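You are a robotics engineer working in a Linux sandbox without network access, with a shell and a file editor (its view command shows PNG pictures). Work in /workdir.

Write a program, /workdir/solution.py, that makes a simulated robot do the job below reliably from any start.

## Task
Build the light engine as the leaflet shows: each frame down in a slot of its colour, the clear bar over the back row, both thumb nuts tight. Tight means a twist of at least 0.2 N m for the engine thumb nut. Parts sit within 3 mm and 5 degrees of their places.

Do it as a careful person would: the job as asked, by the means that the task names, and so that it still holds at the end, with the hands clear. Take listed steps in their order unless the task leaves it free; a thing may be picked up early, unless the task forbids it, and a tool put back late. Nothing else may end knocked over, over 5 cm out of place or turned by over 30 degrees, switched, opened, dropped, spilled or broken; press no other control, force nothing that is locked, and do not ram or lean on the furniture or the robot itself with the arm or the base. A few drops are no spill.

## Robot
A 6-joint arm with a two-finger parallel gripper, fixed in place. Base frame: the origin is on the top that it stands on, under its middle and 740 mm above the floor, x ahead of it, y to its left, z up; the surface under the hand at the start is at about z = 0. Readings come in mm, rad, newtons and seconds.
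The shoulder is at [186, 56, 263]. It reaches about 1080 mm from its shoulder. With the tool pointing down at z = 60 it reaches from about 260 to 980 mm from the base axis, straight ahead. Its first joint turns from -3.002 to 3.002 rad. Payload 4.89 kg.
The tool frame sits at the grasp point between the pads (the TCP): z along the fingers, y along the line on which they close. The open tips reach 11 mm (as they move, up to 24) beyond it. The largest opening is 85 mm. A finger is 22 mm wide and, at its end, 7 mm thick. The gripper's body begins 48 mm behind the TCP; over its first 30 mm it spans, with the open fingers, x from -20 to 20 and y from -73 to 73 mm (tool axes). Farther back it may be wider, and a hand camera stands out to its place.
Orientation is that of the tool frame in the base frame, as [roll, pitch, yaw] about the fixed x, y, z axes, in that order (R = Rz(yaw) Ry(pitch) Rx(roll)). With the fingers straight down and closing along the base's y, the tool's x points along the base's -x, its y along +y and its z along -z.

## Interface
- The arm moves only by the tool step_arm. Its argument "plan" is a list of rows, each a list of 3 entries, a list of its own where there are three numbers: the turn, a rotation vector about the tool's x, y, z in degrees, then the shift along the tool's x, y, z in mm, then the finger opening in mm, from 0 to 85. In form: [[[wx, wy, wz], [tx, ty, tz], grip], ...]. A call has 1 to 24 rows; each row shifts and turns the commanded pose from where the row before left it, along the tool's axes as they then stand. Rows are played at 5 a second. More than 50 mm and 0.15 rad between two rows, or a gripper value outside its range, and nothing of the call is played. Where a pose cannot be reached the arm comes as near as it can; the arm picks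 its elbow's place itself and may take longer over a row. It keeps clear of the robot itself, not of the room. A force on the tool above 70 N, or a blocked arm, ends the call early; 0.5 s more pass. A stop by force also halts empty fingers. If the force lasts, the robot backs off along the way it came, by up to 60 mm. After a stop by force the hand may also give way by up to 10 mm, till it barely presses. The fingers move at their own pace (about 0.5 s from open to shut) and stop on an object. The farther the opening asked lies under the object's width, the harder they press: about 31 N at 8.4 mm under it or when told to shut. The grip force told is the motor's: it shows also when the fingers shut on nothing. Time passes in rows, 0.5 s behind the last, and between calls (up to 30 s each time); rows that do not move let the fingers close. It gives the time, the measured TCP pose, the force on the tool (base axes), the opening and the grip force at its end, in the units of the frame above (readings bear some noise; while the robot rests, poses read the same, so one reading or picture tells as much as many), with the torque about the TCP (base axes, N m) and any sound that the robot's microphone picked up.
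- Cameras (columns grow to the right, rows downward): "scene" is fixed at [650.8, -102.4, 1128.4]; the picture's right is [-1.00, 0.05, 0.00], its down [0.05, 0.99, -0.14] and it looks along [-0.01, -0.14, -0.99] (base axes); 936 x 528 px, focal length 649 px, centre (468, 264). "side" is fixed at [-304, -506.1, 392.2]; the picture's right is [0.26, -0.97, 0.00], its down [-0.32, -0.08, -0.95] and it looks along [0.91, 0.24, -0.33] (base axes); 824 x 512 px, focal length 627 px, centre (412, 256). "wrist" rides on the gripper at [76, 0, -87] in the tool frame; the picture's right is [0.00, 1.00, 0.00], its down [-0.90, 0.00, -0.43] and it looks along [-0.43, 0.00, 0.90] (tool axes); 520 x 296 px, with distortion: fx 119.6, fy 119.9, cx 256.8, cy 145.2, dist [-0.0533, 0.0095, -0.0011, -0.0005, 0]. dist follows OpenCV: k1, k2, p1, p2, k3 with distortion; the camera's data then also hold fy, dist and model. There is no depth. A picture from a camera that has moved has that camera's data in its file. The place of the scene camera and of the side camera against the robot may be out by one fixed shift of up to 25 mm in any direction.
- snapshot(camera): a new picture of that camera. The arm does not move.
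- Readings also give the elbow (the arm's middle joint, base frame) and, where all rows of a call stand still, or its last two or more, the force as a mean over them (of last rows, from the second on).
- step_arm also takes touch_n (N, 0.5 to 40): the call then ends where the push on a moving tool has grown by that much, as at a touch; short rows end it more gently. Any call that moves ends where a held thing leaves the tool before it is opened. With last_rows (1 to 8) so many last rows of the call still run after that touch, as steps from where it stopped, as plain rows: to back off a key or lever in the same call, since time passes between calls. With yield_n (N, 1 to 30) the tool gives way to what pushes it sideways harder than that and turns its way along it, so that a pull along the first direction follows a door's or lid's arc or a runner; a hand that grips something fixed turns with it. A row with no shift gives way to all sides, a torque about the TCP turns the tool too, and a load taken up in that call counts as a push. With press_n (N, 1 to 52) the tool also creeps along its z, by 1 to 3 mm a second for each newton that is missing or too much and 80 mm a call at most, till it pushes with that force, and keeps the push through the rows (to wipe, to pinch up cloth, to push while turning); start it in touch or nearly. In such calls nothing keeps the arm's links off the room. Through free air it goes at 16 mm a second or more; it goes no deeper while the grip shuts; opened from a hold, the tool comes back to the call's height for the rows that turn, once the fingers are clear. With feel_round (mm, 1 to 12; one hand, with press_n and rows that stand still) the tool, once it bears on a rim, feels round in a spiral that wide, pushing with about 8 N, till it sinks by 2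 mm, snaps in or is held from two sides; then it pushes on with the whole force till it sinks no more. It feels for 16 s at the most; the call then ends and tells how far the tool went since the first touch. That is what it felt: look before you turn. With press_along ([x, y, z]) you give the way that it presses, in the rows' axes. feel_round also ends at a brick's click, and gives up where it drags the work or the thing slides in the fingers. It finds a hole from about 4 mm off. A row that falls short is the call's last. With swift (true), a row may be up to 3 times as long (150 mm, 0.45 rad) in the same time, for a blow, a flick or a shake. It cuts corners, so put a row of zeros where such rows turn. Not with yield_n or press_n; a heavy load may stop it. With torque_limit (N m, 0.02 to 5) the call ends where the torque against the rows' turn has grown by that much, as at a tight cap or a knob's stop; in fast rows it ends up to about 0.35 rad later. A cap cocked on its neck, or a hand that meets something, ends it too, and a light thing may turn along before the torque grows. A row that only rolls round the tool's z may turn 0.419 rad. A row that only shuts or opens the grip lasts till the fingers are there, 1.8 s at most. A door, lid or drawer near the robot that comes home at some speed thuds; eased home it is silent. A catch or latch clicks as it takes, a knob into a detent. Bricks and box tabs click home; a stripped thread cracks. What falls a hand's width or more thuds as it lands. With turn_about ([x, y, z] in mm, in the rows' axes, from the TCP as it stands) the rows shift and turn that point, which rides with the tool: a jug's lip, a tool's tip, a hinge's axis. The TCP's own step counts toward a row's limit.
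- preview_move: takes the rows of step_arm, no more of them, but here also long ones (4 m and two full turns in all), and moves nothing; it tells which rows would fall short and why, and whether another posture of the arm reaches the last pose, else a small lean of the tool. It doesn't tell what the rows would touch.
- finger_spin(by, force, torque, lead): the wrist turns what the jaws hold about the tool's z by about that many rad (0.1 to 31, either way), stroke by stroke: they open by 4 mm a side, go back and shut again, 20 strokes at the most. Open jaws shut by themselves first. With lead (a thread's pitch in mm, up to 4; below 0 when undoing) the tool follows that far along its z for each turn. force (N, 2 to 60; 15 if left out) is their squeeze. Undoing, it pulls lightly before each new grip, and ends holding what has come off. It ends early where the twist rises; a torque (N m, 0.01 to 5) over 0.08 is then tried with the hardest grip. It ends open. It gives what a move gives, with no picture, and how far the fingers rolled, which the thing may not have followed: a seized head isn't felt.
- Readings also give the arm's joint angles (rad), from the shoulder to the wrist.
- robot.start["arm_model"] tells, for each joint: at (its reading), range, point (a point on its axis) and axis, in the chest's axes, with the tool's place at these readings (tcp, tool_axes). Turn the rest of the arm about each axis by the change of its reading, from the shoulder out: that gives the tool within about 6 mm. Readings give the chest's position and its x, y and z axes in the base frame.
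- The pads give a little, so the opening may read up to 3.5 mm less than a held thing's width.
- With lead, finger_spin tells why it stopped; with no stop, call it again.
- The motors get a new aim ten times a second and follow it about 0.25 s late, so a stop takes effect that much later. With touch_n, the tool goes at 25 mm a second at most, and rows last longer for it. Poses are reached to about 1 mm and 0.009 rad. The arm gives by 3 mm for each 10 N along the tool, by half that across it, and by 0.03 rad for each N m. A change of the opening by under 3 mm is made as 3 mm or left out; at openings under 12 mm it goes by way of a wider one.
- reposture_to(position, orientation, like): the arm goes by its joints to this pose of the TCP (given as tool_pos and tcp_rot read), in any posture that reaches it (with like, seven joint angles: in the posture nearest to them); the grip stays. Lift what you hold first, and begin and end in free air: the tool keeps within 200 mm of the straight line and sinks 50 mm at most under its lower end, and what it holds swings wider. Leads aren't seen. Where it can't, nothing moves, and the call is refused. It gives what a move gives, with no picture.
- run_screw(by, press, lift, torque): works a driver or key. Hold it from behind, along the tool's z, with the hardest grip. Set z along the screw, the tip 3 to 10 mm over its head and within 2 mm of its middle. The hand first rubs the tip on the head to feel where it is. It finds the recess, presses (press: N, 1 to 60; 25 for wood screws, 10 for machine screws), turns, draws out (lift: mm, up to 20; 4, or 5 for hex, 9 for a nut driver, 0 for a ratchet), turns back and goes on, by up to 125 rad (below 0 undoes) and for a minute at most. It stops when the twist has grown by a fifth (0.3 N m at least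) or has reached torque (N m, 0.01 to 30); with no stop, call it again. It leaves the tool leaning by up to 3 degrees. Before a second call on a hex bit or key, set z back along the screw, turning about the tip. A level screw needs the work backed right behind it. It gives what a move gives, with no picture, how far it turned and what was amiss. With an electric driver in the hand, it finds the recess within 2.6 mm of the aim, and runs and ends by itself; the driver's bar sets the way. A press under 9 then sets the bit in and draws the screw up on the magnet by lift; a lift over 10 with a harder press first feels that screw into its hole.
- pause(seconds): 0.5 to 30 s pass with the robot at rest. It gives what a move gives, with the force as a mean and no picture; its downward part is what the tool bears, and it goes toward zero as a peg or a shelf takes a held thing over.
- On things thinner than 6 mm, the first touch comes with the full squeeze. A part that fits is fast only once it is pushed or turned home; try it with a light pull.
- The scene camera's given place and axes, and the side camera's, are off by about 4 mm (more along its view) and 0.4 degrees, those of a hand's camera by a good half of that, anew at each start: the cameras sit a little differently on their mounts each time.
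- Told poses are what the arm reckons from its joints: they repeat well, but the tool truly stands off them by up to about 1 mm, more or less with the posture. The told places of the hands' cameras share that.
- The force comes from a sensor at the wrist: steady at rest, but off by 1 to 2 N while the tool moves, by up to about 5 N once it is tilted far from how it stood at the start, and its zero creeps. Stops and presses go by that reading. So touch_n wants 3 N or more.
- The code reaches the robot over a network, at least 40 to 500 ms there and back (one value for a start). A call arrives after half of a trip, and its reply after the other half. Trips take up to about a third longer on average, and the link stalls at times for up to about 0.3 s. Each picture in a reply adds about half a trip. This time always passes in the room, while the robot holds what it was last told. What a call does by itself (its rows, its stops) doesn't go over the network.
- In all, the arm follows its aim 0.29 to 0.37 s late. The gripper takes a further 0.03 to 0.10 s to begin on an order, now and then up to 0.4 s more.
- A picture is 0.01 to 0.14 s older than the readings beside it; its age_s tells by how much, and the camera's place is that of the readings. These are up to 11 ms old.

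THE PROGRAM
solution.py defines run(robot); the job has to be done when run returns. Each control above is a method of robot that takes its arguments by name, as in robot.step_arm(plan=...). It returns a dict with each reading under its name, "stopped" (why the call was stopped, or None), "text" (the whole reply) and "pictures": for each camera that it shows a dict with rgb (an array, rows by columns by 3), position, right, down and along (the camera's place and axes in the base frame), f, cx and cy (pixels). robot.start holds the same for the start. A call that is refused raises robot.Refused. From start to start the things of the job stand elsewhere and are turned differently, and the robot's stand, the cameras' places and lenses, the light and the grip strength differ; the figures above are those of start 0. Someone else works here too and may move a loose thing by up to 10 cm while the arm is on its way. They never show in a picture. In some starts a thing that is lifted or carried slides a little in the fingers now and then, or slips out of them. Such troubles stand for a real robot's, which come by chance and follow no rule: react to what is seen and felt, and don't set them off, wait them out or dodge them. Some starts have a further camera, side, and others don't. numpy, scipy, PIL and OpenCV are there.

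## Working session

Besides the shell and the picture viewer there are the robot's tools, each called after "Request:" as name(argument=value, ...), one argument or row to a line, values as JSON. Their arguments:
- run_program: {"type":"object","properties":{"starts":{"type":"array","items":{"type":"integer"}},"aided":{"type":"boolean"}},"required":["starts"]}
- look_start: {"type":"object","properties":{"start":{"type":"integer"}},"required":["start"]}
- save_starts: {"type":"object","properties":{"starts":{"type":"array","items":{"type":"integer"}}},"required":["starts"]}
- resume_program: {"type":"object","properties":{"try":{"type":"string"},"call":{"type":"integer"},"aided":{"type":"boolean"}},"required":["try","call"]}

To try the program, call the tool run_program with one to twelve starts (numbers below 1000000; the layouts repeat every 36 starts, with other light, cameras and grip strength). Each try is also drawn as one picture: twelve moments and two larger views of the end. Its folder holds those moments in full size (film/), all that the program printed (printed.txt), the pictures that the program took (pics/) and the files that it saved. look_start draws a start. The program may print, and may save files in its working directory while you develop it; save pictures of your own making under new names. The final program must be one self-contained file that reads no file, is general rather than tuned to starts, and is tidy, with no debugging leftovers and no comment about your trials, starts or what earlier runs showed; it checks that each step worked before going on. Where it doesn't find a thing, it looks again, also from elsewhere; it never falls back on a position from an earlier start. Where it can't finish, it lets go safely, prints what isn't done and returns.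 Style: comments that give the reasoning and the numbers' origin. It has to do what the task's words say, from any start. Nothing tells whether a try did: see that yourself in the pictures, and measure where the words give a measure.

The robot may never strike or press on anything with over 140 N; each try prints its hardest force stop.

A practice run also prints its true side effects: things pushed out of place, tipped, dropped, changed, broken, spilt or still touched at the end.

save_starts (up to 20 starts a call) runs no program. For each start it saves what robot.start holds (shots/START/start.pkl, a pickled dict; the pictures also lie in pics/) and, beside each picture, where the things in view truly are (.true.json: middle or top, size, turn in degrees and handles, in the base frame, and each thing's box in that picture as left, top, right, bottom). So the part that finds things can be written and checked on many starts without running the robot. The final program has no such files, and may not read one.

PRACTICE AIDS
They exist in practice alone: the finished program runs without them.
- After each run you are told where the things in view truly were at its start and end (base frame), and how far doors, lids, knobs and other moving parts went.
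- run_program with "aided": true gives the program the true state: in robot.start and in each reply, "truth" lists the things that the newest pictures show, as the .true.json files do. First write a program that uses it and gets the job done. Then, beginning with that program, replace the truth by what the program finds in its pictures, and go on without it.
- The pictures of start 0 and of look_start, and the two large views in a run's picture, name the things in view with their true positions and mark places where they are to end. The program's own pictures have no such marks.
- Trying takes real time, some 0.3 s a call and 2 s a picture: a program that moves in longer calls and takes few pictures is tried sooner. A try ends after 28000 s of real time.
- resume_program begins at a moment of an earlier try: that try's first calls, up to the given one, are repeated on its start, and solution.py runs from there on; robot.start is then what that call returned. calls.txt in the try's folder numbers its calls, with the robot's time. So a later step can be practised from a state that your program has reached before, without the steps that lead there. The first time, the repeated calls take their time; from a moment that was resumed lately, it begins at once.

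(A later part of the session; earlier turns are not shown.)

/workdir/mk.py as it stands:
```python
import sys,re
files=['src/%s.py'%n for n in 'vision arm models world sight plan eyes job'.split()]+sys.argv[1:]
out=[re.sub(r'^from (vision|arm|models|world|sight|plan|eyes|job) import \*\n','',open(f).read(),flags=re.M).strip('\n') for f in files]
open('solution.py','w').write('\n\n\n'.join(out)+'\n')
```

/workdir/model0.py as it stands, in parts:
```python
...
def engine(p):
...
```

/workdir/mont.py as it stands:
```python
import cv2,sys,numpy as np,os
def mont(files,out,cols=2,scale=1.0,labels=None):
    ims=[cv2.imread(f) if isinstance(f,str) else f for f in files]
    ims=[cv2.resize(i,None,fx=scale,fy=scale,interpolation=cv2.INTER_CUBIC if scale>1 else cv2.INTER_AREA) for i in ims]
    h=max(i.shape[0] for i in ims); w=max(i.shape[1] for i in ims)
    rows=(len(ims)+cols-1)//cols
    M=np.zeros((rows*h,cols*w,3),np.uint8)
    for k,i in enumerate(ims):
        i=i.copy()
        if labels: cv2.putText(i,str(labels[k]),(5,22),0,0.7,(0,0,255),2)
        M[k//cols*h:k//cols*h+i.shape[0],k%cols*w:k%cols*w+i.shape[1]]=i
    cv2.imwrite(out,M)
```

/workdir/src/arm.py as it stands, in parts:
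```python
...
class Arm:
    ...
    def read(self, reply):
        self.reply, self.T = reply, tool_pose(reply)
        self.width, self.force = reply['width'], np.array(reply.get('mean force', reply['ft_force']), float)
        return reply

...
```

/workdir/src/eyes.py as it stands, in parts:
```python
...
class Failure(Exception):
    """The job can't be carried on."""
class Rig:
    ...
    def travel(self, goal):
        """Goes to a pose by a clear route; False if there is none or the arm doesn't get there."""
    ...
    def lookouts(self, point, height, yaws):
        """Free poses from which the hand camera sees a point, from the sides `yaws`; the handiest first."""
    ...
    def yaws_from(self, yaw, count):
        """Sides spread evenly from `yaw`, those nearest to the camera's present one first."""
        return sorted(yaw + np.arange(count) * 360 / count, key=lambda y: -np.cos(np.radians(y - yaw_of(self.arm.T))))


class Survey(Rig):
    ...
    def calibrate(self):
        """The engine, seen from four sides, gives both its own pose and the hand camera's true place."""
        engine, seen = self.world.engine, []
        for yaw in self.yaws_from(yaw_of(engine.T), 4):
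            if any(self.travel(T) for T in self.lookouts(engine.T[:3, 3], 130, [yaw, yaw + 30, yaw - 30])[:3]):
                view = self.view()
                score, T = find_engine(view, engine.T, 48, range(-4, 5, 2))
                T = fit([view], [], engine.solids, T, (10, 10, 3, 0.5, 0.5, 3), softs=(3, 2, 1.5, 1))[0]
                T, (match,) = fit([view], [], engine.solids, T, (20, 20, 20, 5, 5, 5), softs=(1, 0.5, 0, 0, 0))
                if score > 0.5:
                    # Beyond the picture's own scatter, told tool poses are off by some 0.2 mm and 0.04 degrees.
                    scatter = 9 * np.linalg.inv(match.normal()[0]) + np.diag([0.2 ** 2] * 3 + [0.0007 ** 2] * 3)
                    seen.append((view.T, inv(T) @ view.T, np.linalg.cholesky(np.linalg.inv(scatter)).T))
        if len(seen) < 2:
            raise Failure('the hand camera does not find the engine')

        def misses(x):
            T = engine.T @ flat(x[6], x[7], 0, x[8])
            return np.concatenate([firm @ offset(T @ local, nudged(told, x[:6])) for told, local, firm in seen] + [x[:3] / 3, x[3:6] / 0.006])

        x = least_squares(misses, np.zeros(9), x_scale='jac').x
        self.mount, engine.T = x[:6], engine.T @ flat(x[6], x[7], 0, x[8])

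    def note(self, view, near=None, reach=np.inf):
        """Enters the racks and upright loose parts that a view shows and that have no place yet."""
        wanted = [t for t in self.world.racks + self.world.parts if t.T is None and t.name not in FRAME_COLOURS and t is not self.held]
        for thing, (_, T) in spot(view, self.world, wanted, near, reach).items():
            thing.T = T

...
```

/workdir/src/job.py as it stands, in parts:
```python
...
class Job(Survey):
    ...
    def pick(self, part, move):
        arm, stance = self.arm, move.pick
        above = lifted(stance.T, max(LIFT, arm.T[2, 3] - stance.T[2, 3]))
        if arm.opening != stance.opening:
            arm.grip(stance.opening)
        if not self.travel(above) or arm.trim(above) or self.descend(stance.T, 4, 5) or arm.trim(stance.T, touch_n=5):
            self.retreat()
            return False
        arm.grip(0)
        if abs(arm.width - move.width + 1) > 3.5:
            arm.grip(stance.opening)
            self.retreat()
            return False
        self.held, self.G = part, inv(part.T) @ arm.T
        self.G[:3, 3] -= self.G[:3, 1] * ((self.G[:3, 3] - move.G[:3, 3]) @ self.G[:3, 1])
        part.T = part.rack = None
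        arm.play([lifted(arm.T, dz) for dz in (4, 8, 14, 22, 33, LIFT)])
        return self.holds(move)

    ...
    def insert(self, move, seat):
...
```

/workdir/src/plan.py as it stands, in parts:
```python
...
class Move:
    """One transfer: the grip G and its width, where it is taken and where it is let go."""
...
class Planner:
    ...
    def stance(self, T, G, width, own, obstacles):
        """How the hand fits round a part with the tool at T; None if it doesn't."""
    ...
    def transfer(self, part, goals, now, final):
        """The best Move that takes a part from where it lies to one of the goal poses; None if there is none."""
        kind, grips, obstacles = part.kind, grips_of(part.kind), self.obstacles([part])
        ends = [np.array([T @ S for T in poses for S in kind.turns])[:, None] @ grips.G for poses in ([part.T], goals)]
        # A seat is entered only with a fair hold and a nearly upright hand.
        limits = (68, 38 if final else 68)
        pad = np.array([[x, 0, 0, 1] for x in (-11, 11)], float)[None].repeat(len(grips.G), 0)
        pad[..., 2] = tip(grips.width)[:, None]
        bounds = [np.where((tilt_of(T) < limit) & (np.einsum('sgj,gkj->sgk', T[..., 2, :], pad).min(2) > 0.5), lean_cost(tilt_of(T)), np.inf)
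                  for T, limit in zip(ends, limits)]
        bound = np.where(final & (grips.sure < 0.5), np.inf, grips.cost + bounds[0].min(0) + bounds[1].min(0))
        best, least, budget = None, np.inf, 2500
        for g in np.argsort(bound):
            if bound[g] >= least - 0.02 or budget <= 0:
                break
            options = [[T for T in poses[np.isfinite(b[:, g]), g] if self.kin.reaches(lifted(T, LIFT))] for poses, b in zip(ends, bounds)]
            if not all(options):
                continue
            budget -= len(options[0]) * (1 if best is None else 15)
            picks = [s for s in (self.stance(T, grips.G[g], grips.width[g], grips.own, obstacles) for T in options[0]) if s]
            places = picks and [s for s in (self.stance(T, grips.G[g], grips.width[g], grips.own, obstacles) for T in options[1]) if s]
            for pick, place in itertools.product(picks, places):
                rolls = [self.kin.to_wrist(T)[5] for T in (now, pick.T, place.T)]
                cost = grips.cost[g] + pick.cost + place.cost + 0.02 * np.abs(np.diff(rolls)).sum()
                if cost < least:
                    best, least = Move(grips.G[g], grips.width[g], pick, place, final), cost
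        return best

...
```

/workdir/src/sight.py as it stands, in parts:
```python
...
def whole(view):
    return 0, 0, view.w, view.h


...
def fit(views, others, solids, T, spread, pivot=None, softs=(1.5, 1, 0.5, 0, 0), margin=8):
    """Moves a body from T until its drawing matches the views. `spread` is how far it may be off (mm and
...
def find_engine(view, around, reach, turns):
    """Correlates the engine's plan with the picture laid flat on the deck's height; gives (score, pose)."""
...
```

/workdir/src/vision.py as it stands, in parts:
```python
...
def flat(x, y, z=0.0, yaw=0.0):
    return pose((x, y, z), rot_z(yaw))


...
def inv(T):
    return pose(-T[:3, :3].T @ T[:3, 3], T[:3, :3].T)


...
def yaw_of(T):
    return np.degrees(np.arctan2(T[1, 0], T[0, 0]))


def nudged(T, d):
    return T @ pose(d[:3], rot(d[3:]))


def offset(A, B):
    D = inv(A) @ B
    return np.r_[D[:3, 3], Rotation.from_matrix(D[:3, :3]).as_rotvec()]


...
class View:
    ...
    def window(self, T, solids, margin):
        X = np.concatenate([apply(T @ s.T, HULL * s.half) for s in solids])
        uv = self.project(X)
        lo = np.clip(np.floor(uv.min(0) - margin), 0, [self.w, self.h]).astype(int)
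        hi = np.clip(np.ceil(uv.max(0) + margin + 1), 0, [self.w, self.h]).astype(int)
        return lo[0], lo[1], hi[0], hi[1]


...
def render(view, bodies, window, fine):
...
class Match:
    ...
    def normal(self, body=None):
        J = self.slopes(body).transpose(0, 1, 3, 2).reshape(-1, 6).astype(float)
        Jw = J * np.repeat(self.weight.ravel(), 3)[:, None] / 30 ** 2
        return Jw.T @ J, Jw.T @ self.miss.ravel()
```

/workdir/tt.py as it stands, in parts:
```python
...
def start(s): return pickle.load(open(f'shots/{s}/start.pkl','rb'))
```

```bash
cd /workdir; ls runs/019_start7 | head -30; cat runs/019_start7/log.txt | cut -c1-260
```

```text
calls.txt
film
film.png
log.txt
pics
printed.txt
solution.py
start.pkl
view001.pkl
view002.pkl
view003.pkl
view004.pkl
view005.pkl
view006.pkl
view007.pkl
view008.pkl
view009.pkl
view010.pkl
view011.pkl
view012.pkl
view013.pkl
view014.pkl
view015.pkl
views
> build 
  > survey 
    > find_engine_in_scene 
      #1 VIEW 1 scene
    < find_engine_in_scene View [1.9s]
    > align View
    < align None [1.0s]
    > calibrate 
      #2 step  rows7 t6 (587.9 -385.4 130.1 y180.0 u0.1) F [-0.3  0.1  0.3] w85.1   
      #3 VIEW 2 wrist
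      #4 step  rows12 t14 (587.9 -385.1 130.1 y90.0 u0.1) F [-0.5  0.1  0.3] w85.1   
      #5 VIEW 3 wrist
      #6 step  rows23 t21 (588.1 -385.1 130.4 y-89.9 u0.1) F [-0.5 -0.2  0.4] w85.1   
      #7 VIEW 4 wrist
      #8 step  rows24 t28 (588.3 -385.1 130.1 y79.7 u0.2) F [ 0.  -0.3  0.4] w85.1   
      #9 step  rows10 t31 (588.3 -385.2 130.4 y-0.2 u0.1) F [ 0.1 -0.2  0.2] w85.1   
      #10 VIEW 5 wrist
    < calibrate None [6.9s]
    > align View
    < align None [0.8s]
    > note View
      > spot View [<rack None> <rack None> <prism None> <fan None> <lens None> <bar None> <nut None> <nut None>] None inf
      < spot {<nut None>:[0.98 (557.9 -261.2 0.0 y-22.0 u0.0)] <nut None>:[0.97 (789.7 -327.7 0.0 y32.0 u0.0)] <rack None>:[0.94 (312.1 -319.2 0.0 y15.0 u0.0)] <fan None>:[0.93 (252.5 -623.7 0.0 y85.0 u0.0)] <prism None>:[0.90 (862.4 -137.5 0.0 y123.0 u0.0)] <
    < note None [1.6s]
    > read_rack <rack (312.1 -319.2 0.0 y15.0 u0.0)>
      #11 step  rows8 t38 (311.9 -319.4 109.9 y50.1 u0.1) F [-0.1 -0.1  0.5] w85.1   
      #12 VIEW 6 wrist
      #13 step  rows23 t44 (312.2 -319.3 109.4 y-130.1 u0.1) F [ 0.1 -0.2  0.4] w85.1   
      #14 VIEW 7 wrist
      > spot View [<rack (312.1 -319.2 0.0 y15.0 u0.0)>] [ 312.1 -319.2    0. ] 150 0.50
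      < spot {<rack (312.1 -319.2 0.0 y15.0 u0.0)>:[0.89 (317.6 -317.1 0.0 y15.0 u0.0)]} [0.1s]
    < read_rack [[45.5 95.3 89.4] [125.8 135.4 121.9] [145.5 127.   49.3] [171.4 126.3 134.3] [66.3 71.  87.7] [60.1 51.2 42.2] [146.8 154.4 141.7]] [1.1s]
    > read_rack <rack (869.9 -318.4 0.0 y9.0 u0.0)>
      #15 step  rows16 t50 (869.2 -318.2 109.7 y-135.8 u0.4) F [-0.4 -0.2  0.5] w85.1   
      #16 VIEW 8 wrist
      #17 step  rows23 t56 (870.1 -319.1 109.5 y43.5 u0.2) F [-0.3 -0.4 -0.1] w85.1   
      #18 VIEW 9 wrist
      > spot View [<rack (869.9 -318.4 0.0 y9.0 u0.0)>] [ 869.9 -318.4    0. ] 150 0.50
      < spot {<rack (869.9 -318.4 0.0 y9.0 u0.0)>:[0.84 (873.0 -316.6 0.0 y9.0 u0.0)]} [0.1s]
    < read_rack [[33.6 58.5 32. ] [125.3  79.8  48.3] [57.  51.1 41.2] [ 92.8  74.8 118.2] [75.3 66.2 55.4] [96.1 52.3 39.3] [139.8  84.4  49.7]] [1.2s]
  < survey None [15.4s]
  > fit_part prism (-52.0 0.0 12.0 y0.0 u0.0)
    > transfer <prism (862.4 -137.5 0.0 y123.0 u0.0)> [(649.0 -379.8 12.0 y179.8 u0.0)] (870.1 -319.1 109.5 y43.5 u0.2) True
    < transfer Move(w30 (862.4 -137.5 35.6 y33.0 u0.0) o44 -> (649.0 -379.8 47.6 y-0.2 u0.0) o44 True) [2.2s]
    #19 step  rows5 t62 (861.4 -137.1 82.0 y33.1 u0.4) F [-0.2 -0.8 -0.1] w44.0   
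    #20 VIEW 10 wrist
    > settle <prism (862.4 -137.5 0.0 y123.0 u0.0)> View
      > spot View [<prism (862.4 -137.5 0.0 y123.0 u0.0)>] [ 862.4 -137.5   17. ] 60 0.55
      < spot {<prism (862.4 -137.5 0.0 y123.0 u0.0)>:[0.93 (867.6 -134.6 -0.0 y34.0 u0.0)]} [0.1s]
    < settle True [0.1s]
    > transfer <prism (866.1 -134.6 0.0 y34.3 u0.0)> [(649.0 -379.8 12.0 y179.8 u0.0)] (861.4 -137.1 82.0 y33.1 u0.4) True
    < transfer Move(w30 (866.1 -134.6 35.6 y34.3 u0.0) o44 -> (649.0 -379.8 47.6 y-0.2 u0.0) o44 True) [1.9s]
    > pick <prism (866.1 -134.6 0.0 y34.3 u0.0)> Move(w30 (866.1 -134.6 35.6 y34.3 u0.0) o44 -> (649.0 -379.8 47.6 y-0.2 u0.0) o44 True)
      #21 step  rows1 t65 (866.2 -134.7 82.0 y34.2 u0.3) F [-0.4 -0.3  0.2] w44.0   
      #22 step {'touch_n': 5} rows12 t69 (866.2 -134.6 35.7 y34.2 u0.2) F [-0.2 -0.2  1. ] w44.0   
      #23 step  rows1 t71 (866.2 -134.6 35.8 y34.2 u0.3) F [-0.9  0.   3. ] w30.1   
      #24 step  rows6 t73 (865.9 -134.3 80.1 y34.2 u0.3) F [-0.4 -0.5 -0.5] w30.1   
    < pick True [0.0s]
    > insert Move(w30 (866.1 -134.6 35.6 y34.3 u0.0) o44 -> (649.0 -379.8 47.6 y-0.2 u0.0) o44 True) (-52.0 0.0 12.0 y0.0 u0.0)
      #25 step  rows1 t74 (865.8 -134.0 95.5 y34.2 u0.3) F [ 0.4 -0.5 -0.7] w30.1   
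      #26 step  rows12 t78 (649.8 -381.3 96.6 y-0.1 u0.5) F [ 0.1  0.2 -0.5] w30.1   
      #27 step  rows1 t79 (648.9 -378.9 96.5 y0.0 u0.3) F [-0.2 -0.1  0.2] w30.1   
      > aim (-52.0 -0.0 12.0 y180.0 u0.0)
        #28 VIEW 11 wrist
      < aim (651.0 -379.6 47.4 y-0.2 u0.3) [0.4s]
      SEEN [-2.  -0.2 -0.4  0.  -0.  -0. ] [-0.   0.  -0.3 -0.  -0.2  0. ]
      #29 step  rows1 t81 (651.4 -380.0 96.2 y-0.5 u0.4) F [ 0.1 -0.5 -0.4] w30.1   
      #30 step {'touch_n': 6} rows7 t83 (650.8 -379.6 61.5 y-0.4 u0.6) F [-0.1 -0.2  0.1] w30.1   
      #31 step {'touch_n': 8} rows12 t86 (651.1 -379.9 55.7 y-0.4 u0.4) F [ 0.1 -0.5  1.3] w30.1 STOP stopped in row 9: the force on the tool changed by as much as was aske  
      #32 step {'touch_n': 8} rows8 t87 (651.2 -380.0 55.7 y-0.4 u0.4) F [-0.2 -0.5  1.5] w30.1 STOP stopped in row 5: the force on the tool changed by as much as was aske  
      #33 step  rows3 t89 (651.0 -379.6 67.0 y-0.4 u0.6) F [-0.7 -0.5 -1.1] w30.1   
      > aim (-52.0 -0.0 12.0 y180.0 u0.0)
        #34 VIEW 12 wrist
      < aim (650.4 -379.7 47.4 y-0.2 u0.3) [0.6s]
      SEEN [-1.4 -0.  -0.4  0.  -0.   0. ] [-0.8 -0.  -0.1  0.  -2.1  0. ]
      #35 step  rows1 t91 (651.1 -379.6 66.9 y-0.4 u0.6) F [-0.3 -0.6 -0.8] w30.1   
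      #36 step {'touch_n': 6} rows2 t92 (652.2 -379.9 61.3 y-0.4 u0.6) F [-0.5 -0.4 -0.2] w30.1   
      #37 step {'touch_n': 8} rows12 t96 (654.2 -379.7 47.6 y-0.2 u0.4) F [5.4 0.4 4.4] w30.1   
      #38 step  rows1 t98 (654.3 -379.6 47.6 y-0.2 u0.4) F [-0.4 -0.5  0.2] w44.0   
      #39 step  rows4 t99 (652.4 -380.4 90.0 y-0.2 u0.4) F [-0.1 -0.1  0.3] w44.0   
    < insert True [1.1s]
    #40 VIEW 13 wrist
  < fit_part True [5.4s]
  > fit_part red (-86.0 0.0 12.0 y90.0 u0.0)
    > transfer <red (863.4 -244.9 6.0 y8.9 u0.0)> [(683.0 -379.9 12.0 y-90.2 u0.0)] (652.4 -380.4 90.0 y-0.2 u0.4) True
    < transfer Move(w36 (863.4 -244.9 57.0 y98.9 u0.0) o50 -> (683.0 -379.9 63.0 y-0.2 u0.0) o50 True) [0.4s]
    #41 step  rows13 t104 (863.4 -245.0 101.2 y98.8 u0.4) F [-0.6 -0.1  0.5] w49.9   
    #42 VIEW 14 wrist
    > settle <red (863.4 -244.9 6.0 y8.9 u0.0)> View
    < settle True [0.1s]
    > transfer <red (861.9 -243.4 6.0 y8.9 u0.0)> [(683.0 -379.9 12.0 y-90.2 u0.0)] (863.4 -245.0 101.2 y98.8 u0.4) True
    < transfer Move(w36 (861.9 -243.4 57.0 y98.9 u0.0) o50 -> (683.0 -379.9 63.0 y-0.2 u0.0) o50 True) [0.3s]
    > pick <red (861.9 -243.4 6.0 y8.9 u0.0)> Move(w36 (861.9 -243.4 57.0 y98.9 u0.0) o50 -> (683.0 -379.9 63.0 y-0.2 u0.0) o50 True)
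      #43 step  rows1 t106 (862.3 -243.2 102.1 y99.2 u0.2) F [-0.7 -0.1  0.3] w49.9   
      #44 step  rows1 t107 (862.2 -243.1 101.9 y98.7 u0.2) F [-0.5 -0.3  0.2] w49.9   
      #45 step {'touch_n': 5} rows12 t110 (862.5 -243.2 57.7 y98.7 u0.2) F [-0.4 -0.5  0.9] w49.9   
      #46 step  rows1 t112 (862.4 -243.2 58.2 y98.7 u0.2) F [-0.9  0.   1.4] w36.0   
      #47 step  rows6 t114 (862.0 -243.3 103.1 y98.7 u0.2) F [-0.2  0.  -0.2] w36.0   
    < pick True [0.0s]
    > insert Move(w36 (861.9 -243.4 57.0 y98.9 u0.0) o50 -> (683.0 -379.9 63.0 y-0.2 u0.0) o50 True) (-86.0 0.0 12.0 y90.0 u0.0)
      #48 step  rows1 t116 (862.0 -243.4 111.7 y98.7 u0.2) F [-0.4 -0.7 -0.4] w36.0   
      #49 step  rows13 t119 (682.7 -379.7 112.0 y0.1 u0.1) F [ 0.  -0.4  0.4] w36.0   
      > aim (-86.0 -0.0 12.0 y-90.0 u0.0)
        #50 VIEW 15 wrist
      < aim (685.6 -379.5 64.1 y179.6 u0.2) [0.3s]
      SEEN [-2.7 -0.5 -0.1  0.   0.  -0.1] [-0.6 -0.1 -0.8  0.1 -1.  -0. ]
```

```bash
cd /workdir && cat > dl.py <<'EOF'
import sys,glob,pickle,time; sys.path.insert(0,'/workdir/src')
from job import *
from mont import mont
cv2.setNumThreads(1)
np.set_printoptions(suppress=True,precision=2,linewidth=200)
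DEG=np.array([1,1,1,57.3,57.3,57.3])
def rundir(r): return glob.glob('/workdir/runs/%03d_*'%r)[0]
class Fake:
    def snapshot(s,camera): return {'pictures':{camera:s.picture}}
def restore(j,st):
    w=j.world;w.engine.T=st['engine'];w.leaflet.T=st['leaflet'];w.bench=st['bench'];j.mount=st['mount'];j.fixed=st['fixed']
    for r,T in zip(w.racks,st['racks']): r.T=T
    for p,d in zip(w.parts,st['parts']):
        p.__dict__.update(d);p.rack=None if d['rack'] is None else w.racks[d['rack']]
    j.held=None if st['held'] is None else w.parts[st['held']];j.G=st['G'];j.arm.T=st['T'];j.arm.width=st['width'];j.arm.opening=st['opening']
def raw(r,n): return pickle.load(open(rundir(r)+'/view%03d.pkl'%n,'rb'))
def load(r,n,j=None):
    d=raw(r,n)
    if j is None:
        f=Fake();f.start=pickle.load(open(rundir(r)+'/start.pkl','rb'));j=Job(f)
    restore(j,d['state']);j.robot.picture=d['picture']
    return j,j.view(d['camera'])
def P(T): return 'None' if T is None else '(%.1f %.1f %.1f y%.1f u%.1f)' % (*T[:3, 3], yaw_of(T), np.degrees(np.arccos(np.clip(abs(T[2, 2]), 0, 1))))
def draw(v,bodies,k=3,win=None,edges=True):
    win=win or whole(v);x0,y0,x1,y1=win
    im=cv2.resize(np.clip(v.rgb[y0:y1,x0:x1],0,255).astype(np.uint8),None,fx=k,fy=k,interpolation=cv2.INTER_CUBIC)
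    if edges:
        lab=render(v,bodies,win,k)[0];e=np.zeros(lab.shape,bool);e[1:]|=lab[1:]!=lab[:-1];e[:,1:]|=lab[:,1:]!=lab[:,:-1]
        im[e]=(im[e]*0.4+np.array((255,0,255))*0.6)
        m=cv2.resize(v.valid[y0:y1,x0:x1],None,fx=k,fy=k,interpolation=cv2.INTER_NEAREST)==0;im[m]=im[m]//2+np.array((0,0,60),np.uint8)
    return im[:,:,::-1].copy()
EOF
cat > t20.py <<'EOF'
from dl import *
r=int(sys.argv[1]);ims=[];seen=[]
for n in range(2,6):
    j,view=load(r,n);engine=j.world.engine
    score, T = find_engine(view, engine.T, 48, range(-4, 5, 2));print(score,P(T))
    T = fit([view], [], engine.solids, T, (10, 10, 3, 0.5, 0.5, 3), softs=(3, 2, 1.5, 1))[0];print(P(T))
    for k in range(3):
        T, (match,) = fit([view], [], engine.solids, T, (20, 20, 20, 5, 5, 5), softs=(1, 0.5, 0, 0, 0) if k==0 else (0,0,0));print('   ',P(T),offset(engine.T,T)*DEG)
    print(np.sqrt(np.diag(9*np.linalg.inv(match.normal()[0])))*DEG)
    ims.append(draw(view,[(T,engine.solids)],3,view.window(T,engine.solids,10)))
    scatter = 9 * np.linalg.inv(match.normal()[0]) + np.diag([0.2 ** 2] * 3 + [0.0007 ** 2] * 3)
    seen.append((view.T, inv(T) @ view.T, np.linalg.cholesky(np.linalg.inv(scatter)).T))
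def misses(x):
    T = engine.T @ flat(x[6], x[7], 0, x[8])
    return np.concatenate([firm @ offset(T @ local, nudged(told, x[:6])) for told, local, firm in seen] + [x[:3] / 3, x[3:6] / 0.006])
x = least_squares(misses, np.zeros(9), x_scale='jac').x;print(x[:6]*DEG,P(engine.T @ flat(x[6], x[7], 0, x[8])),misses(x).reshape(-1,6))
print(raw(r,6)['state']['mount']*DEG,P(raw(r,6)['state']['engine']))
H=max(i.shape[0] for i in ims);W=max(i.shape[1] for i in ims)
mont([cv2.copyMakeBorder(i,0,H-i.shape[0],0,W-i.shape[1],0) for i in ims],'v/a.png',2,1)
EOF
export OMP_NUM_THREADS=1 OPENBLAS_NUM_THREADS=1; python3 t20.py 19
```

```text
0.7530596256256104 (599.9 -381.1 -0.0 y-180.0 u0.0)
(600.3 -380.3 -1.0 y179.8 u0.4)
    (600.4 -380.4 -0.9 y179.8 u0.4) [-12.51  -4.67  -0.9    0.35  -0.17  -0.22]
    (600.4 -380.4 -0.9 y179.8 u0.4) [-12.51  -4.67  -0.88   0.35  -0.17  -0.23]
    (600.4 -380.4 -0.9 y179.8 u0.4) [-12.51  -4.66  -0.9    0.36  -0.17  -0.22]
[0.6  0.43 0.18 0.1  0.15 0.07]
0.7262973189353943 (599.9 -381.1 -0.0 y-180.0 u0.0)
(598.9 -379.2 -0.9 y180.0 u0.6)
    (598.9 -379.5 -0.5 y179.9 u0.3) [-11.07  -5.52  -0.52  -0.31  -0.04  -0.07]
    (598.9 -379.5 -0.5 y179.9 u0.3) [-11.07  -5.51  -0.49  -0.31  -0.04  -0.06]
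    (598.9 -379.5 -0.5 y179.9 u0.3) [-11.07  -5.52  -0.49  -0.31  -0.03  -0.06]
[0.49 0.75 0.19 0.19 0.11 0.04]
0.7239195108413696 (599.9 -381.1 -0.0 y-180.0 u0.0)
(600.8 -379.7 -1.8 y179.9 u0.9)
    (600.9 -379.4 -1.0 y179.9 u0.5) [-13.    -5.65  -0.95   0.52   0.1   -0.12]
    (600.9 -379.4 -1.0 y179.9 u0.5) [-13.    -5.65  -0.95   0.52   0.1   -0.12]
    (600.9 -379.4 -0.9 y179.9 u0.5) [-13.    -5.65  -0.95   0.52   0.1   -0.12]
[0.43 0.5  0.18 0.14 0.09 0.04]
0.5551620721817017 (575.9 -385.1 -0.0 y-180.0 u0.0)
(579.5 -380.1 -1.3 y-179.8 u0.7)
    (582.7 -378.8 -1.8 y179.8 u1.8) [ 5.19 -6.27 -1.79  0.56  1.66 -0.23]
    (584.6 -378.5 -2.6 y179.7 u2.1) [ 3.22 -6.52 -2.56  0.49  2.   -0.35]
    (586.4 -378.3 -3.1 y179.6 u2.3) [ 1.45 -6.73 -3.14  0.66  2.22 -0.43]
[1.39 0.93 0.46 0.22 0.32 0.18]
[ 0.15 -2.46 -1.88 -0.18  0.15  0.12] (597.7 -379.6 -0.0 y179.8 u0.0) [[ 0.44  1.1   0.06 -0.47 -1.3  -0.33]
 [ 7.51 -7.75 -4.83  0.68  1.75 -0.55]
 [-9.06 -6.96 -3.98  2.3   1.27 -0.13]
 [ 1.21 21.   10.75  9.27 -0.74  3.27]
 [ 0.05 -0.82 -0.63 -0.52  0.42  0.34]]
[ 0.18 -2.18 -2.07  0.04  0.13  0.11] (597.0 -379.6 -0.0 y179.8 u0.0)
```

View /workdir/v/a.png

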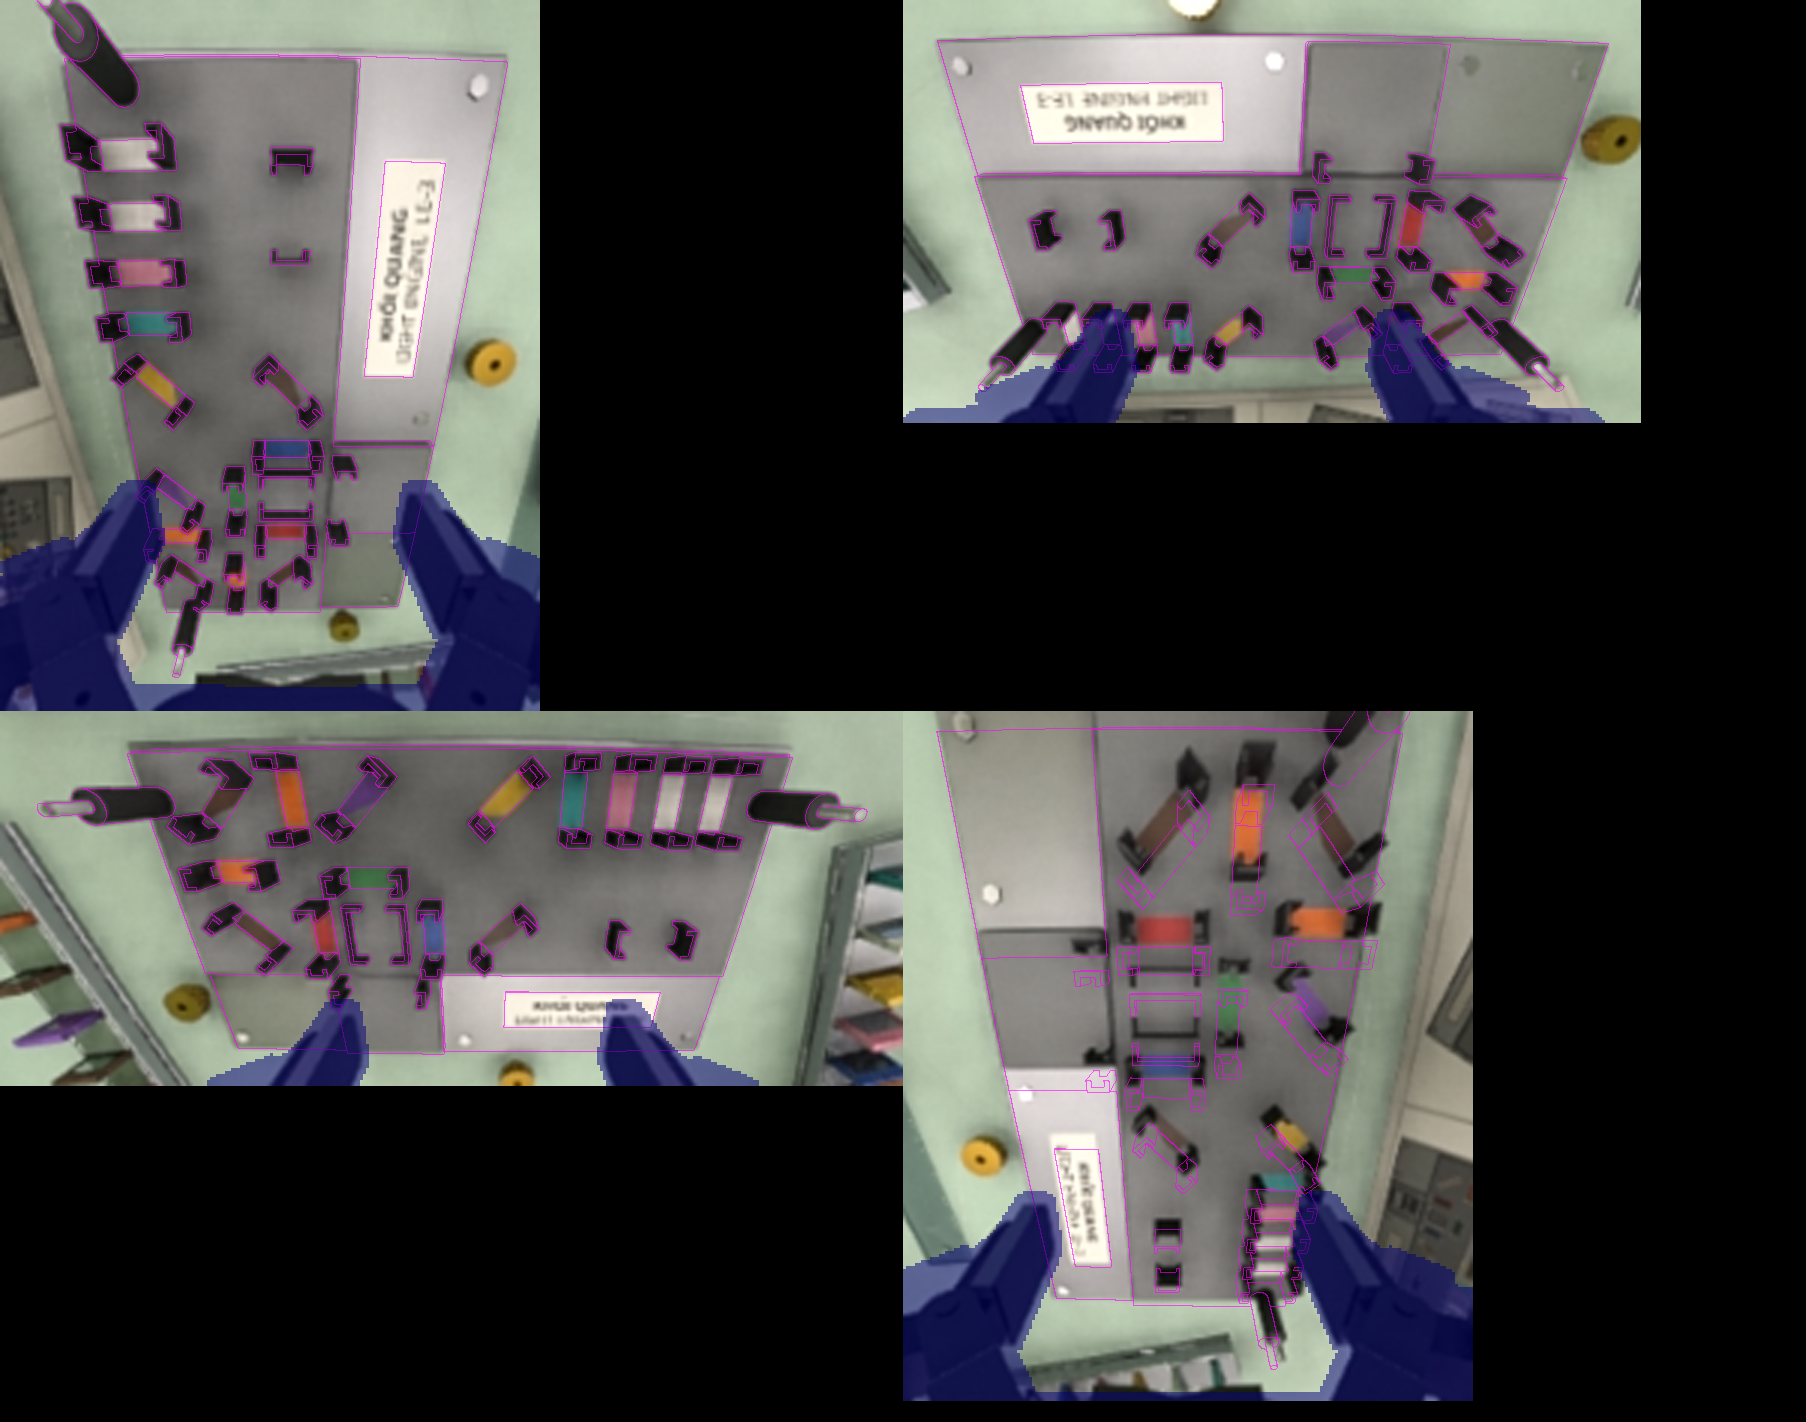

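```bash
cd /workdir && python3 - <<'EOF'
s=open('src/eyes.py').read()
old=s[s.index("        engine, seen = self.world.engine, []"):s.index("    def note(")]
new='''        engine, views = self.world.engine, []
        for yaw in self.yaws_from(yaw_of(engine.T), 4):
            if any(self.travel(T) for T in self.lookouts(engine.T[:3, 3], 130, [yaw, yaw + 30, yaw - 30])[:3]):
                views.append(self.view())
        if len(views) < 3:
            raise Failure('the hand camera cannot be brought over the engine')
        # The tall posts can mislead the correlation in one view, so all start from the median.
        rough = nudged(engine.T, np.median([offset(engine.T, find_engine(v, engine.T, 48, range(-4, 5, 2))[1]) for v in views], axis=0))
        engine.T, seen = fit(views, [], engine.solids, rough, (10, 10, 0, 0, 0, 3), softs=(3, 2, 1.5))[0], []
        for view in views:
            T = fit([view], [], engine.solids, engine.T, (5, 5, 3, 0.5, 0.5, 1), softs=(2, 1.5, 1))[0]
            T, (match,) = fit([view], [], engine.solids, T, (20, 20, 20, 5, 5, 5), softs=(1, 0.5, 0, 0))
            # Beyond the picture's own scatter, told tool poses are off by some 0.2 mm and 0.04 degrees.
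            scatter = 9 * np.linalg.inv(match.normal()[0]) + np.diag([0.2 ** 2] * 3 + [0.0007 ** 2] * 3)
            seen.append((view.T, inv(T) @ view.T, np.linalg.cholesky(np.linalg.inv(scatter)).T))

        def misses(x):
            T = engine.T @ flat(x[6], x[7], 0, x[8])
            return np.concatenate([firm @ offset(T @ local, nudged(told, x[:6])) for told, local, firm in seen] + [x[:3] / 3, x[3:6] / 0.006])

        x = least_squares(misses, np.zeros(9), x_scale='jac', loss='cauchy', f_scale=2.0).x
        self.mount, engine.T = x[:6], engine.T @ flat(x[6], x[7], 0, x[8])
        return self.mount * (1, 1, 1, 57, 57, 57), engine.T, np.abs(misses(x)).max()

'''
open('src/eyes.py','w').write(s.replace(old,new))
s=open('src/plan.py').read()
s=s.replace("Move(grips.G[g], grips.width[g], pick, place, final)","Move(inv(part.T) @ pick.T, grips.width[g], pick, place, final)")
open('src/plan.py','w').write(s)
s=open('src/job.py').read()
old=s[s.index("        self.held, self.G = part, inv"):s.index("        part.T = part.rack = None")]
s=s.replace(old,"        # The pads have centred and squared the part; only along their faces does it lie as it stood.\n        self.held, self.G = part, nudged(move.G, offset(stance.T, arm.T) * (1, 0, 1, 0, 1, 0))\n")
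open('src/job.py','w').write(s)
EOF
python3 mk.py dev.py
```

```text
(no output)
```

Request:
run_program(
  starts=[7],
)

```text
start 7: the program ran to its end; ended at 1014 s after 353 calls; force stops 0; side effects: none; picture: runs/020_start7/film.png
truly, at the start (base frame, mm): relay lens middle [855.0, -211.0, 26.0], turned -170.0 degrees; red picture panel middle [861.0, -247.0, 31.0], turned -170.0 degrees; fold mirror middle [867.0, -282.0, 26.0], turned -170.0 degrees; purple dichroic mirror middle [874.0, -318.0, 26.0], turned -170.0 degrees; fold mirror middle [880.0, -353.0, 26.0], turned -170.0 degrees; relay lens middle [886.0, -389.0, 26.0], turned -170.0 degrees; green picture panel middle [892.0, -424.0, 31.0], turned -170.0 degrees; lens array middle [286.0, -216.0, 26.0], turned -165.0 degrees; fold mirror middle [296.0, -250.0, 26.0], turned -165.0 degrees; blue picture panel middle [305.0, -285.0, 31.0], turned -165.0 degrees; polarising plate middle [315.0, -320.0, 26.0], turned -165.0 degrees; yellow dichroic mirror middle [324.0, -354.0, 26.0], turned -165.0 degrees; lens array middle [334.0, -389.0, 26.0], turned -165.0 degrees; condenser lens middle [343.0, -424.0, 26.0], turned -165.0 degrees; combining prism middle [864.0, -137.0, 17.0], turned -145.0 degrees; flanged zoom lens middle [159.0, -400.0, 24.0], turned -107.0 degrees
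truly, at the end (base frame, mm): relay lens middle [690.0, -456.0, 32.0], turned 90.0 degrees; red picture panel middle [686.0, -380.0, 37.0], turned 90.0 degrees; fold mirror middle [576.0, -380.0, 32.0], turned -135.0 degrees; purple dichroic mirror middle [652.0, -456.0, 32.0], turned -135.0 degrees; fold mirror middle [728.0, -380.0, 32.0], turned 135.0 degrees; relay lens middle [728.0, -418.0, 32.0], turned -180.0 degrees; green picture panel middle [652.0, -414.0, 37.0], turned -180.0 degrees; lens array middle [462.0, -456.0, 32.0], turned -90.0 degrees; fold mirror middle [728.0, -456.0, 32.0], turned -135.0 degrees; blue picture panel middle [618.0, -380.0, 37.0], turned -90.0 degrees; polarising plate middle [315.0, -320.0, 26.0], turned -165.0 degrees; yellow dichroic mirror middle [576.0, -456.0, 32.0], turned -135.0 degrees; lens array middle [488.0, -456.0, 32.0], turned -90.0 degrees; condenser lens middle [540.0, -456.0, 32.0], turned -89.0 degrees; combining prism middle [877.0, -139.0, 17.0], turned -130.0 degrees; flanged zoom lens middle [652.0, -316.0, 36.0], turned 180.0 degrees
prism False
red True
green True
blue True
brown True
brown True
brown True
yellow True
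purple True
orange True
orange True
teal True
pink False
white True
white True
fan True
lens True
bar False
nut True
nut True
```

```bash
cd /workdir; L=runs/020_start7/log.txt; grep -E "SEEN|STOP|< calib|fit_part|fing" $L | cut -c1-200
```

```text
    < calibrate [[ 0.3 -0.8 -0.9 -0.2  0.1  0. ] (599.8 -379.5 -0.0 y179.9 u0.0) 2.54] [6.8s]
  > fit_part prism (-52.0 0.0 12.0 y0.0 u0.0)
      #25 step  rows6 t75 (863.7 -136.7 80.8 y34.5 u0.4) F [-0.4  0.1  0.1] w0.0 STOP stopped in row 6: the held thing left the tool; the commanded pose is   
  < fit_part False [4.9s]
  > fit_part red (-86.0 0.0 12.0 y90.0 u0.0)
      SEEN [-0.1 -0.5  0.2  0.  -0.   0. ] [-0.6 -0.1 -0.4  0.  -1.5 -0. ]
  < fit_part True [1.4s]
  > fit_part green (-52.0 34.0 12.0 y0.0 u0.0)
      SEEN [-0.2 -0.2  0.1  0.  -0.  -0. ] [-0.4 -0.1  0.1  0.  -1.4  0. ]
  < fit_part True [2.9s]
  > fit_part blue (-18.0 0.0 12.0 y90.0 u0.0)
      SEEN [-0.2  0.1  0.   0.  -0.  -0.1] [-0.3  0.1  0.  -0.  -1.  -0.1]
  < fit_part True [2.1s]
  > fit_part brown (-128.0 76.0 12.0 y45.0 u0.0)
      SEEN [-0.5 -0.3  0.   0.  -0.  -0. ] [ 0.1  0.2  0.7 -0.1 -0.7 -0. ]
  < fit_part True [2.0s]
  > fit_part brown (-128.0 0.0 12.0 y-45.0 u0.0)
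      SEEN [-0.2 -0.4  0.2 -0.  -0.  -0. ] [-0.3 -0.1  0.2  0.1 -0.7  0. ]
  < fit_part True [1.2s]
  > fit_part brown (24.0 0.0 12.0 y45.0 u0.0)
      SEEN [-0.2  0.3  0.1 -0.   0.   0. ] [-0.2  0.1  0.5 -0.  -0.1  0. ]
  < fit_part True [1.4s]
  > fit_part yellow (24.0 76.0 12.0 y45.0 u0.0)
      SEEN [-0.3  0.1 -0.2  0.   0.  -0. ] [ 0.   0.1  0.6 -0.1 -0.9 -0. ]
  < fit_part True [1.5s]
  > fit_part purple (-52.0 76.0 12.0 y45.0 u0.0)
      SEEN [-0.  -0.1 -0.2  0.   0.   0. ] [ 0.4  0.   2.6 -0.  -1.  -0. ]
      #165 step {'touch_n': 8} rows20 t345 (652.9 -456.0 65.1 y135.0 u0.2) F [-0.9 -0.5  1. ] w36.0 STOP stopped in row 20: the force on the tool changed by as much as was ask  
      #166 step {'touch_n': 8} rows4 t347 (653.1 -456.0 65.1 y135.0 u0.2) F [-1.  -0.6  1.4] w36.0 STOP stopped in row 4: the force on the tool changed by as much as was aske  
  < fit_part True [1.7s]
  > fit_part orange (-128.0 38.0 12.0 y0.0 u0.0)
      SEEN [-0.2 -0.3  0.2  0.  -0.  -0.1] [-0.  -0.   0.5  0.  -1.6 -0.1]
  < fit_part True [1.4s]
  > fit_part orange (-90.0 76.0 12.0 y90.0 u0.0)
      SEEN [-0.6  0.1  0.4  0.  -0.  -0.1] [-0.3 -0.1  0.5  0.1 -1.4  0. ]
  < fit_part True [1.2s]
  > fit_part teal (60.0 76.0 12.0 y90.0 u0.0)
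      SEEN [-0.3  0.4  0.1  0.   0.  -0. ] [-0.2  0.1  0.7 -0.1 -1.2  0. ]
  < fit_part True [1.4s]
  > fit_part pink (86.0 76.0 12.0 y90.0 u0.0)
      #228 step  rows1 t463 (314.9 -320.3 108.0 y104.9 u0.3) F [-0.2 -0.4  0.5] w0.0 STOP stopped in row 1: the held thing left the tool; the commanded pose is   
  < fit_part False [1.2s]
  > fit_part white (112.0 76.0 12.0 y90.0 u0.0)
      SEEN [ 0.   0.6  0.3  0.  -0.  -0. ] [-0.2  0.2 -0.8 -0.1 -0.   0. ]
      #247 step {'touch_n': 8} rows21 t494 (487.9 -455.6 62.5 y179.7 u0.2) F [-0.4 -0.7  1.9] w36.0 STOP stopped in row 21: the force on the tool changed by as much as was ask  
  < fit_part True [1.2s]
  > fit_part white (138.0 76.0 12.0 y90.0 u0.0)
      SEEN [ 0.4  0.7  0.4  0.  -0.   0.1] [ 0.1  0.3  0.1 -0.2 -0.3  0.2]
      #263 step {'touch_n': 8} rows20 t524 (462.0 -456.2 63.3 y-179.8 u0.2) F [ 0.  -0.7  1.2] w36.0 STOP stopped in row 20: the force on the tool changed by as much as was ask  
  < fit_part True [1.1s]
  > fit_part fan (113.0 0.0 12.0 y0.0 u0.0)
      SEEN [ 0.2  0.5  0.2  0.  -0.   0. ] [-0.   0.1 -0.7 -0.1 -1.5 -0. ]
  < fit_part True [2.1s]
  > fit_part lens (-52.0 -64.0 12.0 y0.0 u0.0)
      SEEN [-0.1  0.1  0.6 -0.  -0.   0. ] [ 1.2  0.2 -0.9  0.  -2.2  0. ]
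  < fit_part True [2.9s]
  > fit_part bar (0.0 76.0 52.5 y0.0 u0.0)
  < fit_part False [0.6s]
  > fit_part nut (-164.0 76.0 63.0 y0.0 u0.0)
      SEEN [-0.3 -0.1  0.5  0.  -0.  -0.1] [-0.7 -0.   0.3  0.  -3.7  0. ]
      #325 fing {'by': 12.5, 'force': 15, 'lead': 1.0, 'torque': 0.3} rows0 t695 (764.1 -456.1 95.0 y153.9 u1.2) F [-0.4 -0.6  0.8] w38.4  12.497 
      #326 fing {'by': 12.5, 'force': 15, 'lead': 1.0, 'torque': 0.3} rows0 t747 (764.7 -456.4 93.1 y158.2 u1.5) F [-0.1 -0.5  0.8] w36.5  12.497 
      #327 fing {'by': 12.5, 'force': 15, 'lead': 1.0, 'torque': 0.3} rows0 t807 (764.5 -456.2 91.7 y162.5 u1.5) F [-0.4 -0.9  1. ] w36.5 STOP the twist at the wrist rose to the torque asked for 12.47
  < fit_part True [4.1s]
  > fit_part nut (164.0 76.0 63.0 y0.0 u0.0)
      SEEN [ 0.5  0.7  0.4  0.  -0.   0. ] [ 0.3  0.1  1.8 -0.1  0.4  0. ]
      #340 step {'touch_n': 8} rows12 t834 (435.9 -456.0 97.3 y179.7 u0.1) F [ 0.3 -0.9  1.6] w24.0 STOP stopped in row 11: the force on the tool changed by as much as was ask  
      #341 step {'touch_n': 8} rows3 t835 (435.9 -456.0 97.3 y179.7 u0.1) F [-0.3 -1.1  1.8] w24.0 STOP stopped in row 3: the force on the tool changed by as much as was aske  
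      #348 fing {'by': 12.5, 'force': 15, 'lead': 1.0, 'torque': 0.3} rows0 t897 (436.3 -456.3 93.5 y124.8 u0.5) F [-0.5 -0.2  0.7] w38.4  12.497 
      #349 fing {'by': 12.5, 'force': 15, 'lead': 1.0, 'torque': 0.3} rows0 t949 (436.1 -456.1 90.5 y128.3 u1.0) F [-0.7 -0.4  0.8] w38.4  12.497 
      #350 fing {'by': 12.5, 'force': 15, 'lead': 1.0, 'torque': 0.3} rows0 t1009 (436.0 -455.9 87.9 y134.3 u0.5) F [-0.4 -0.4  1. ] w36.5 STOP the twist at the wrist rose to the torque asked for 12.2
  < fit_part True [3.4s]
```

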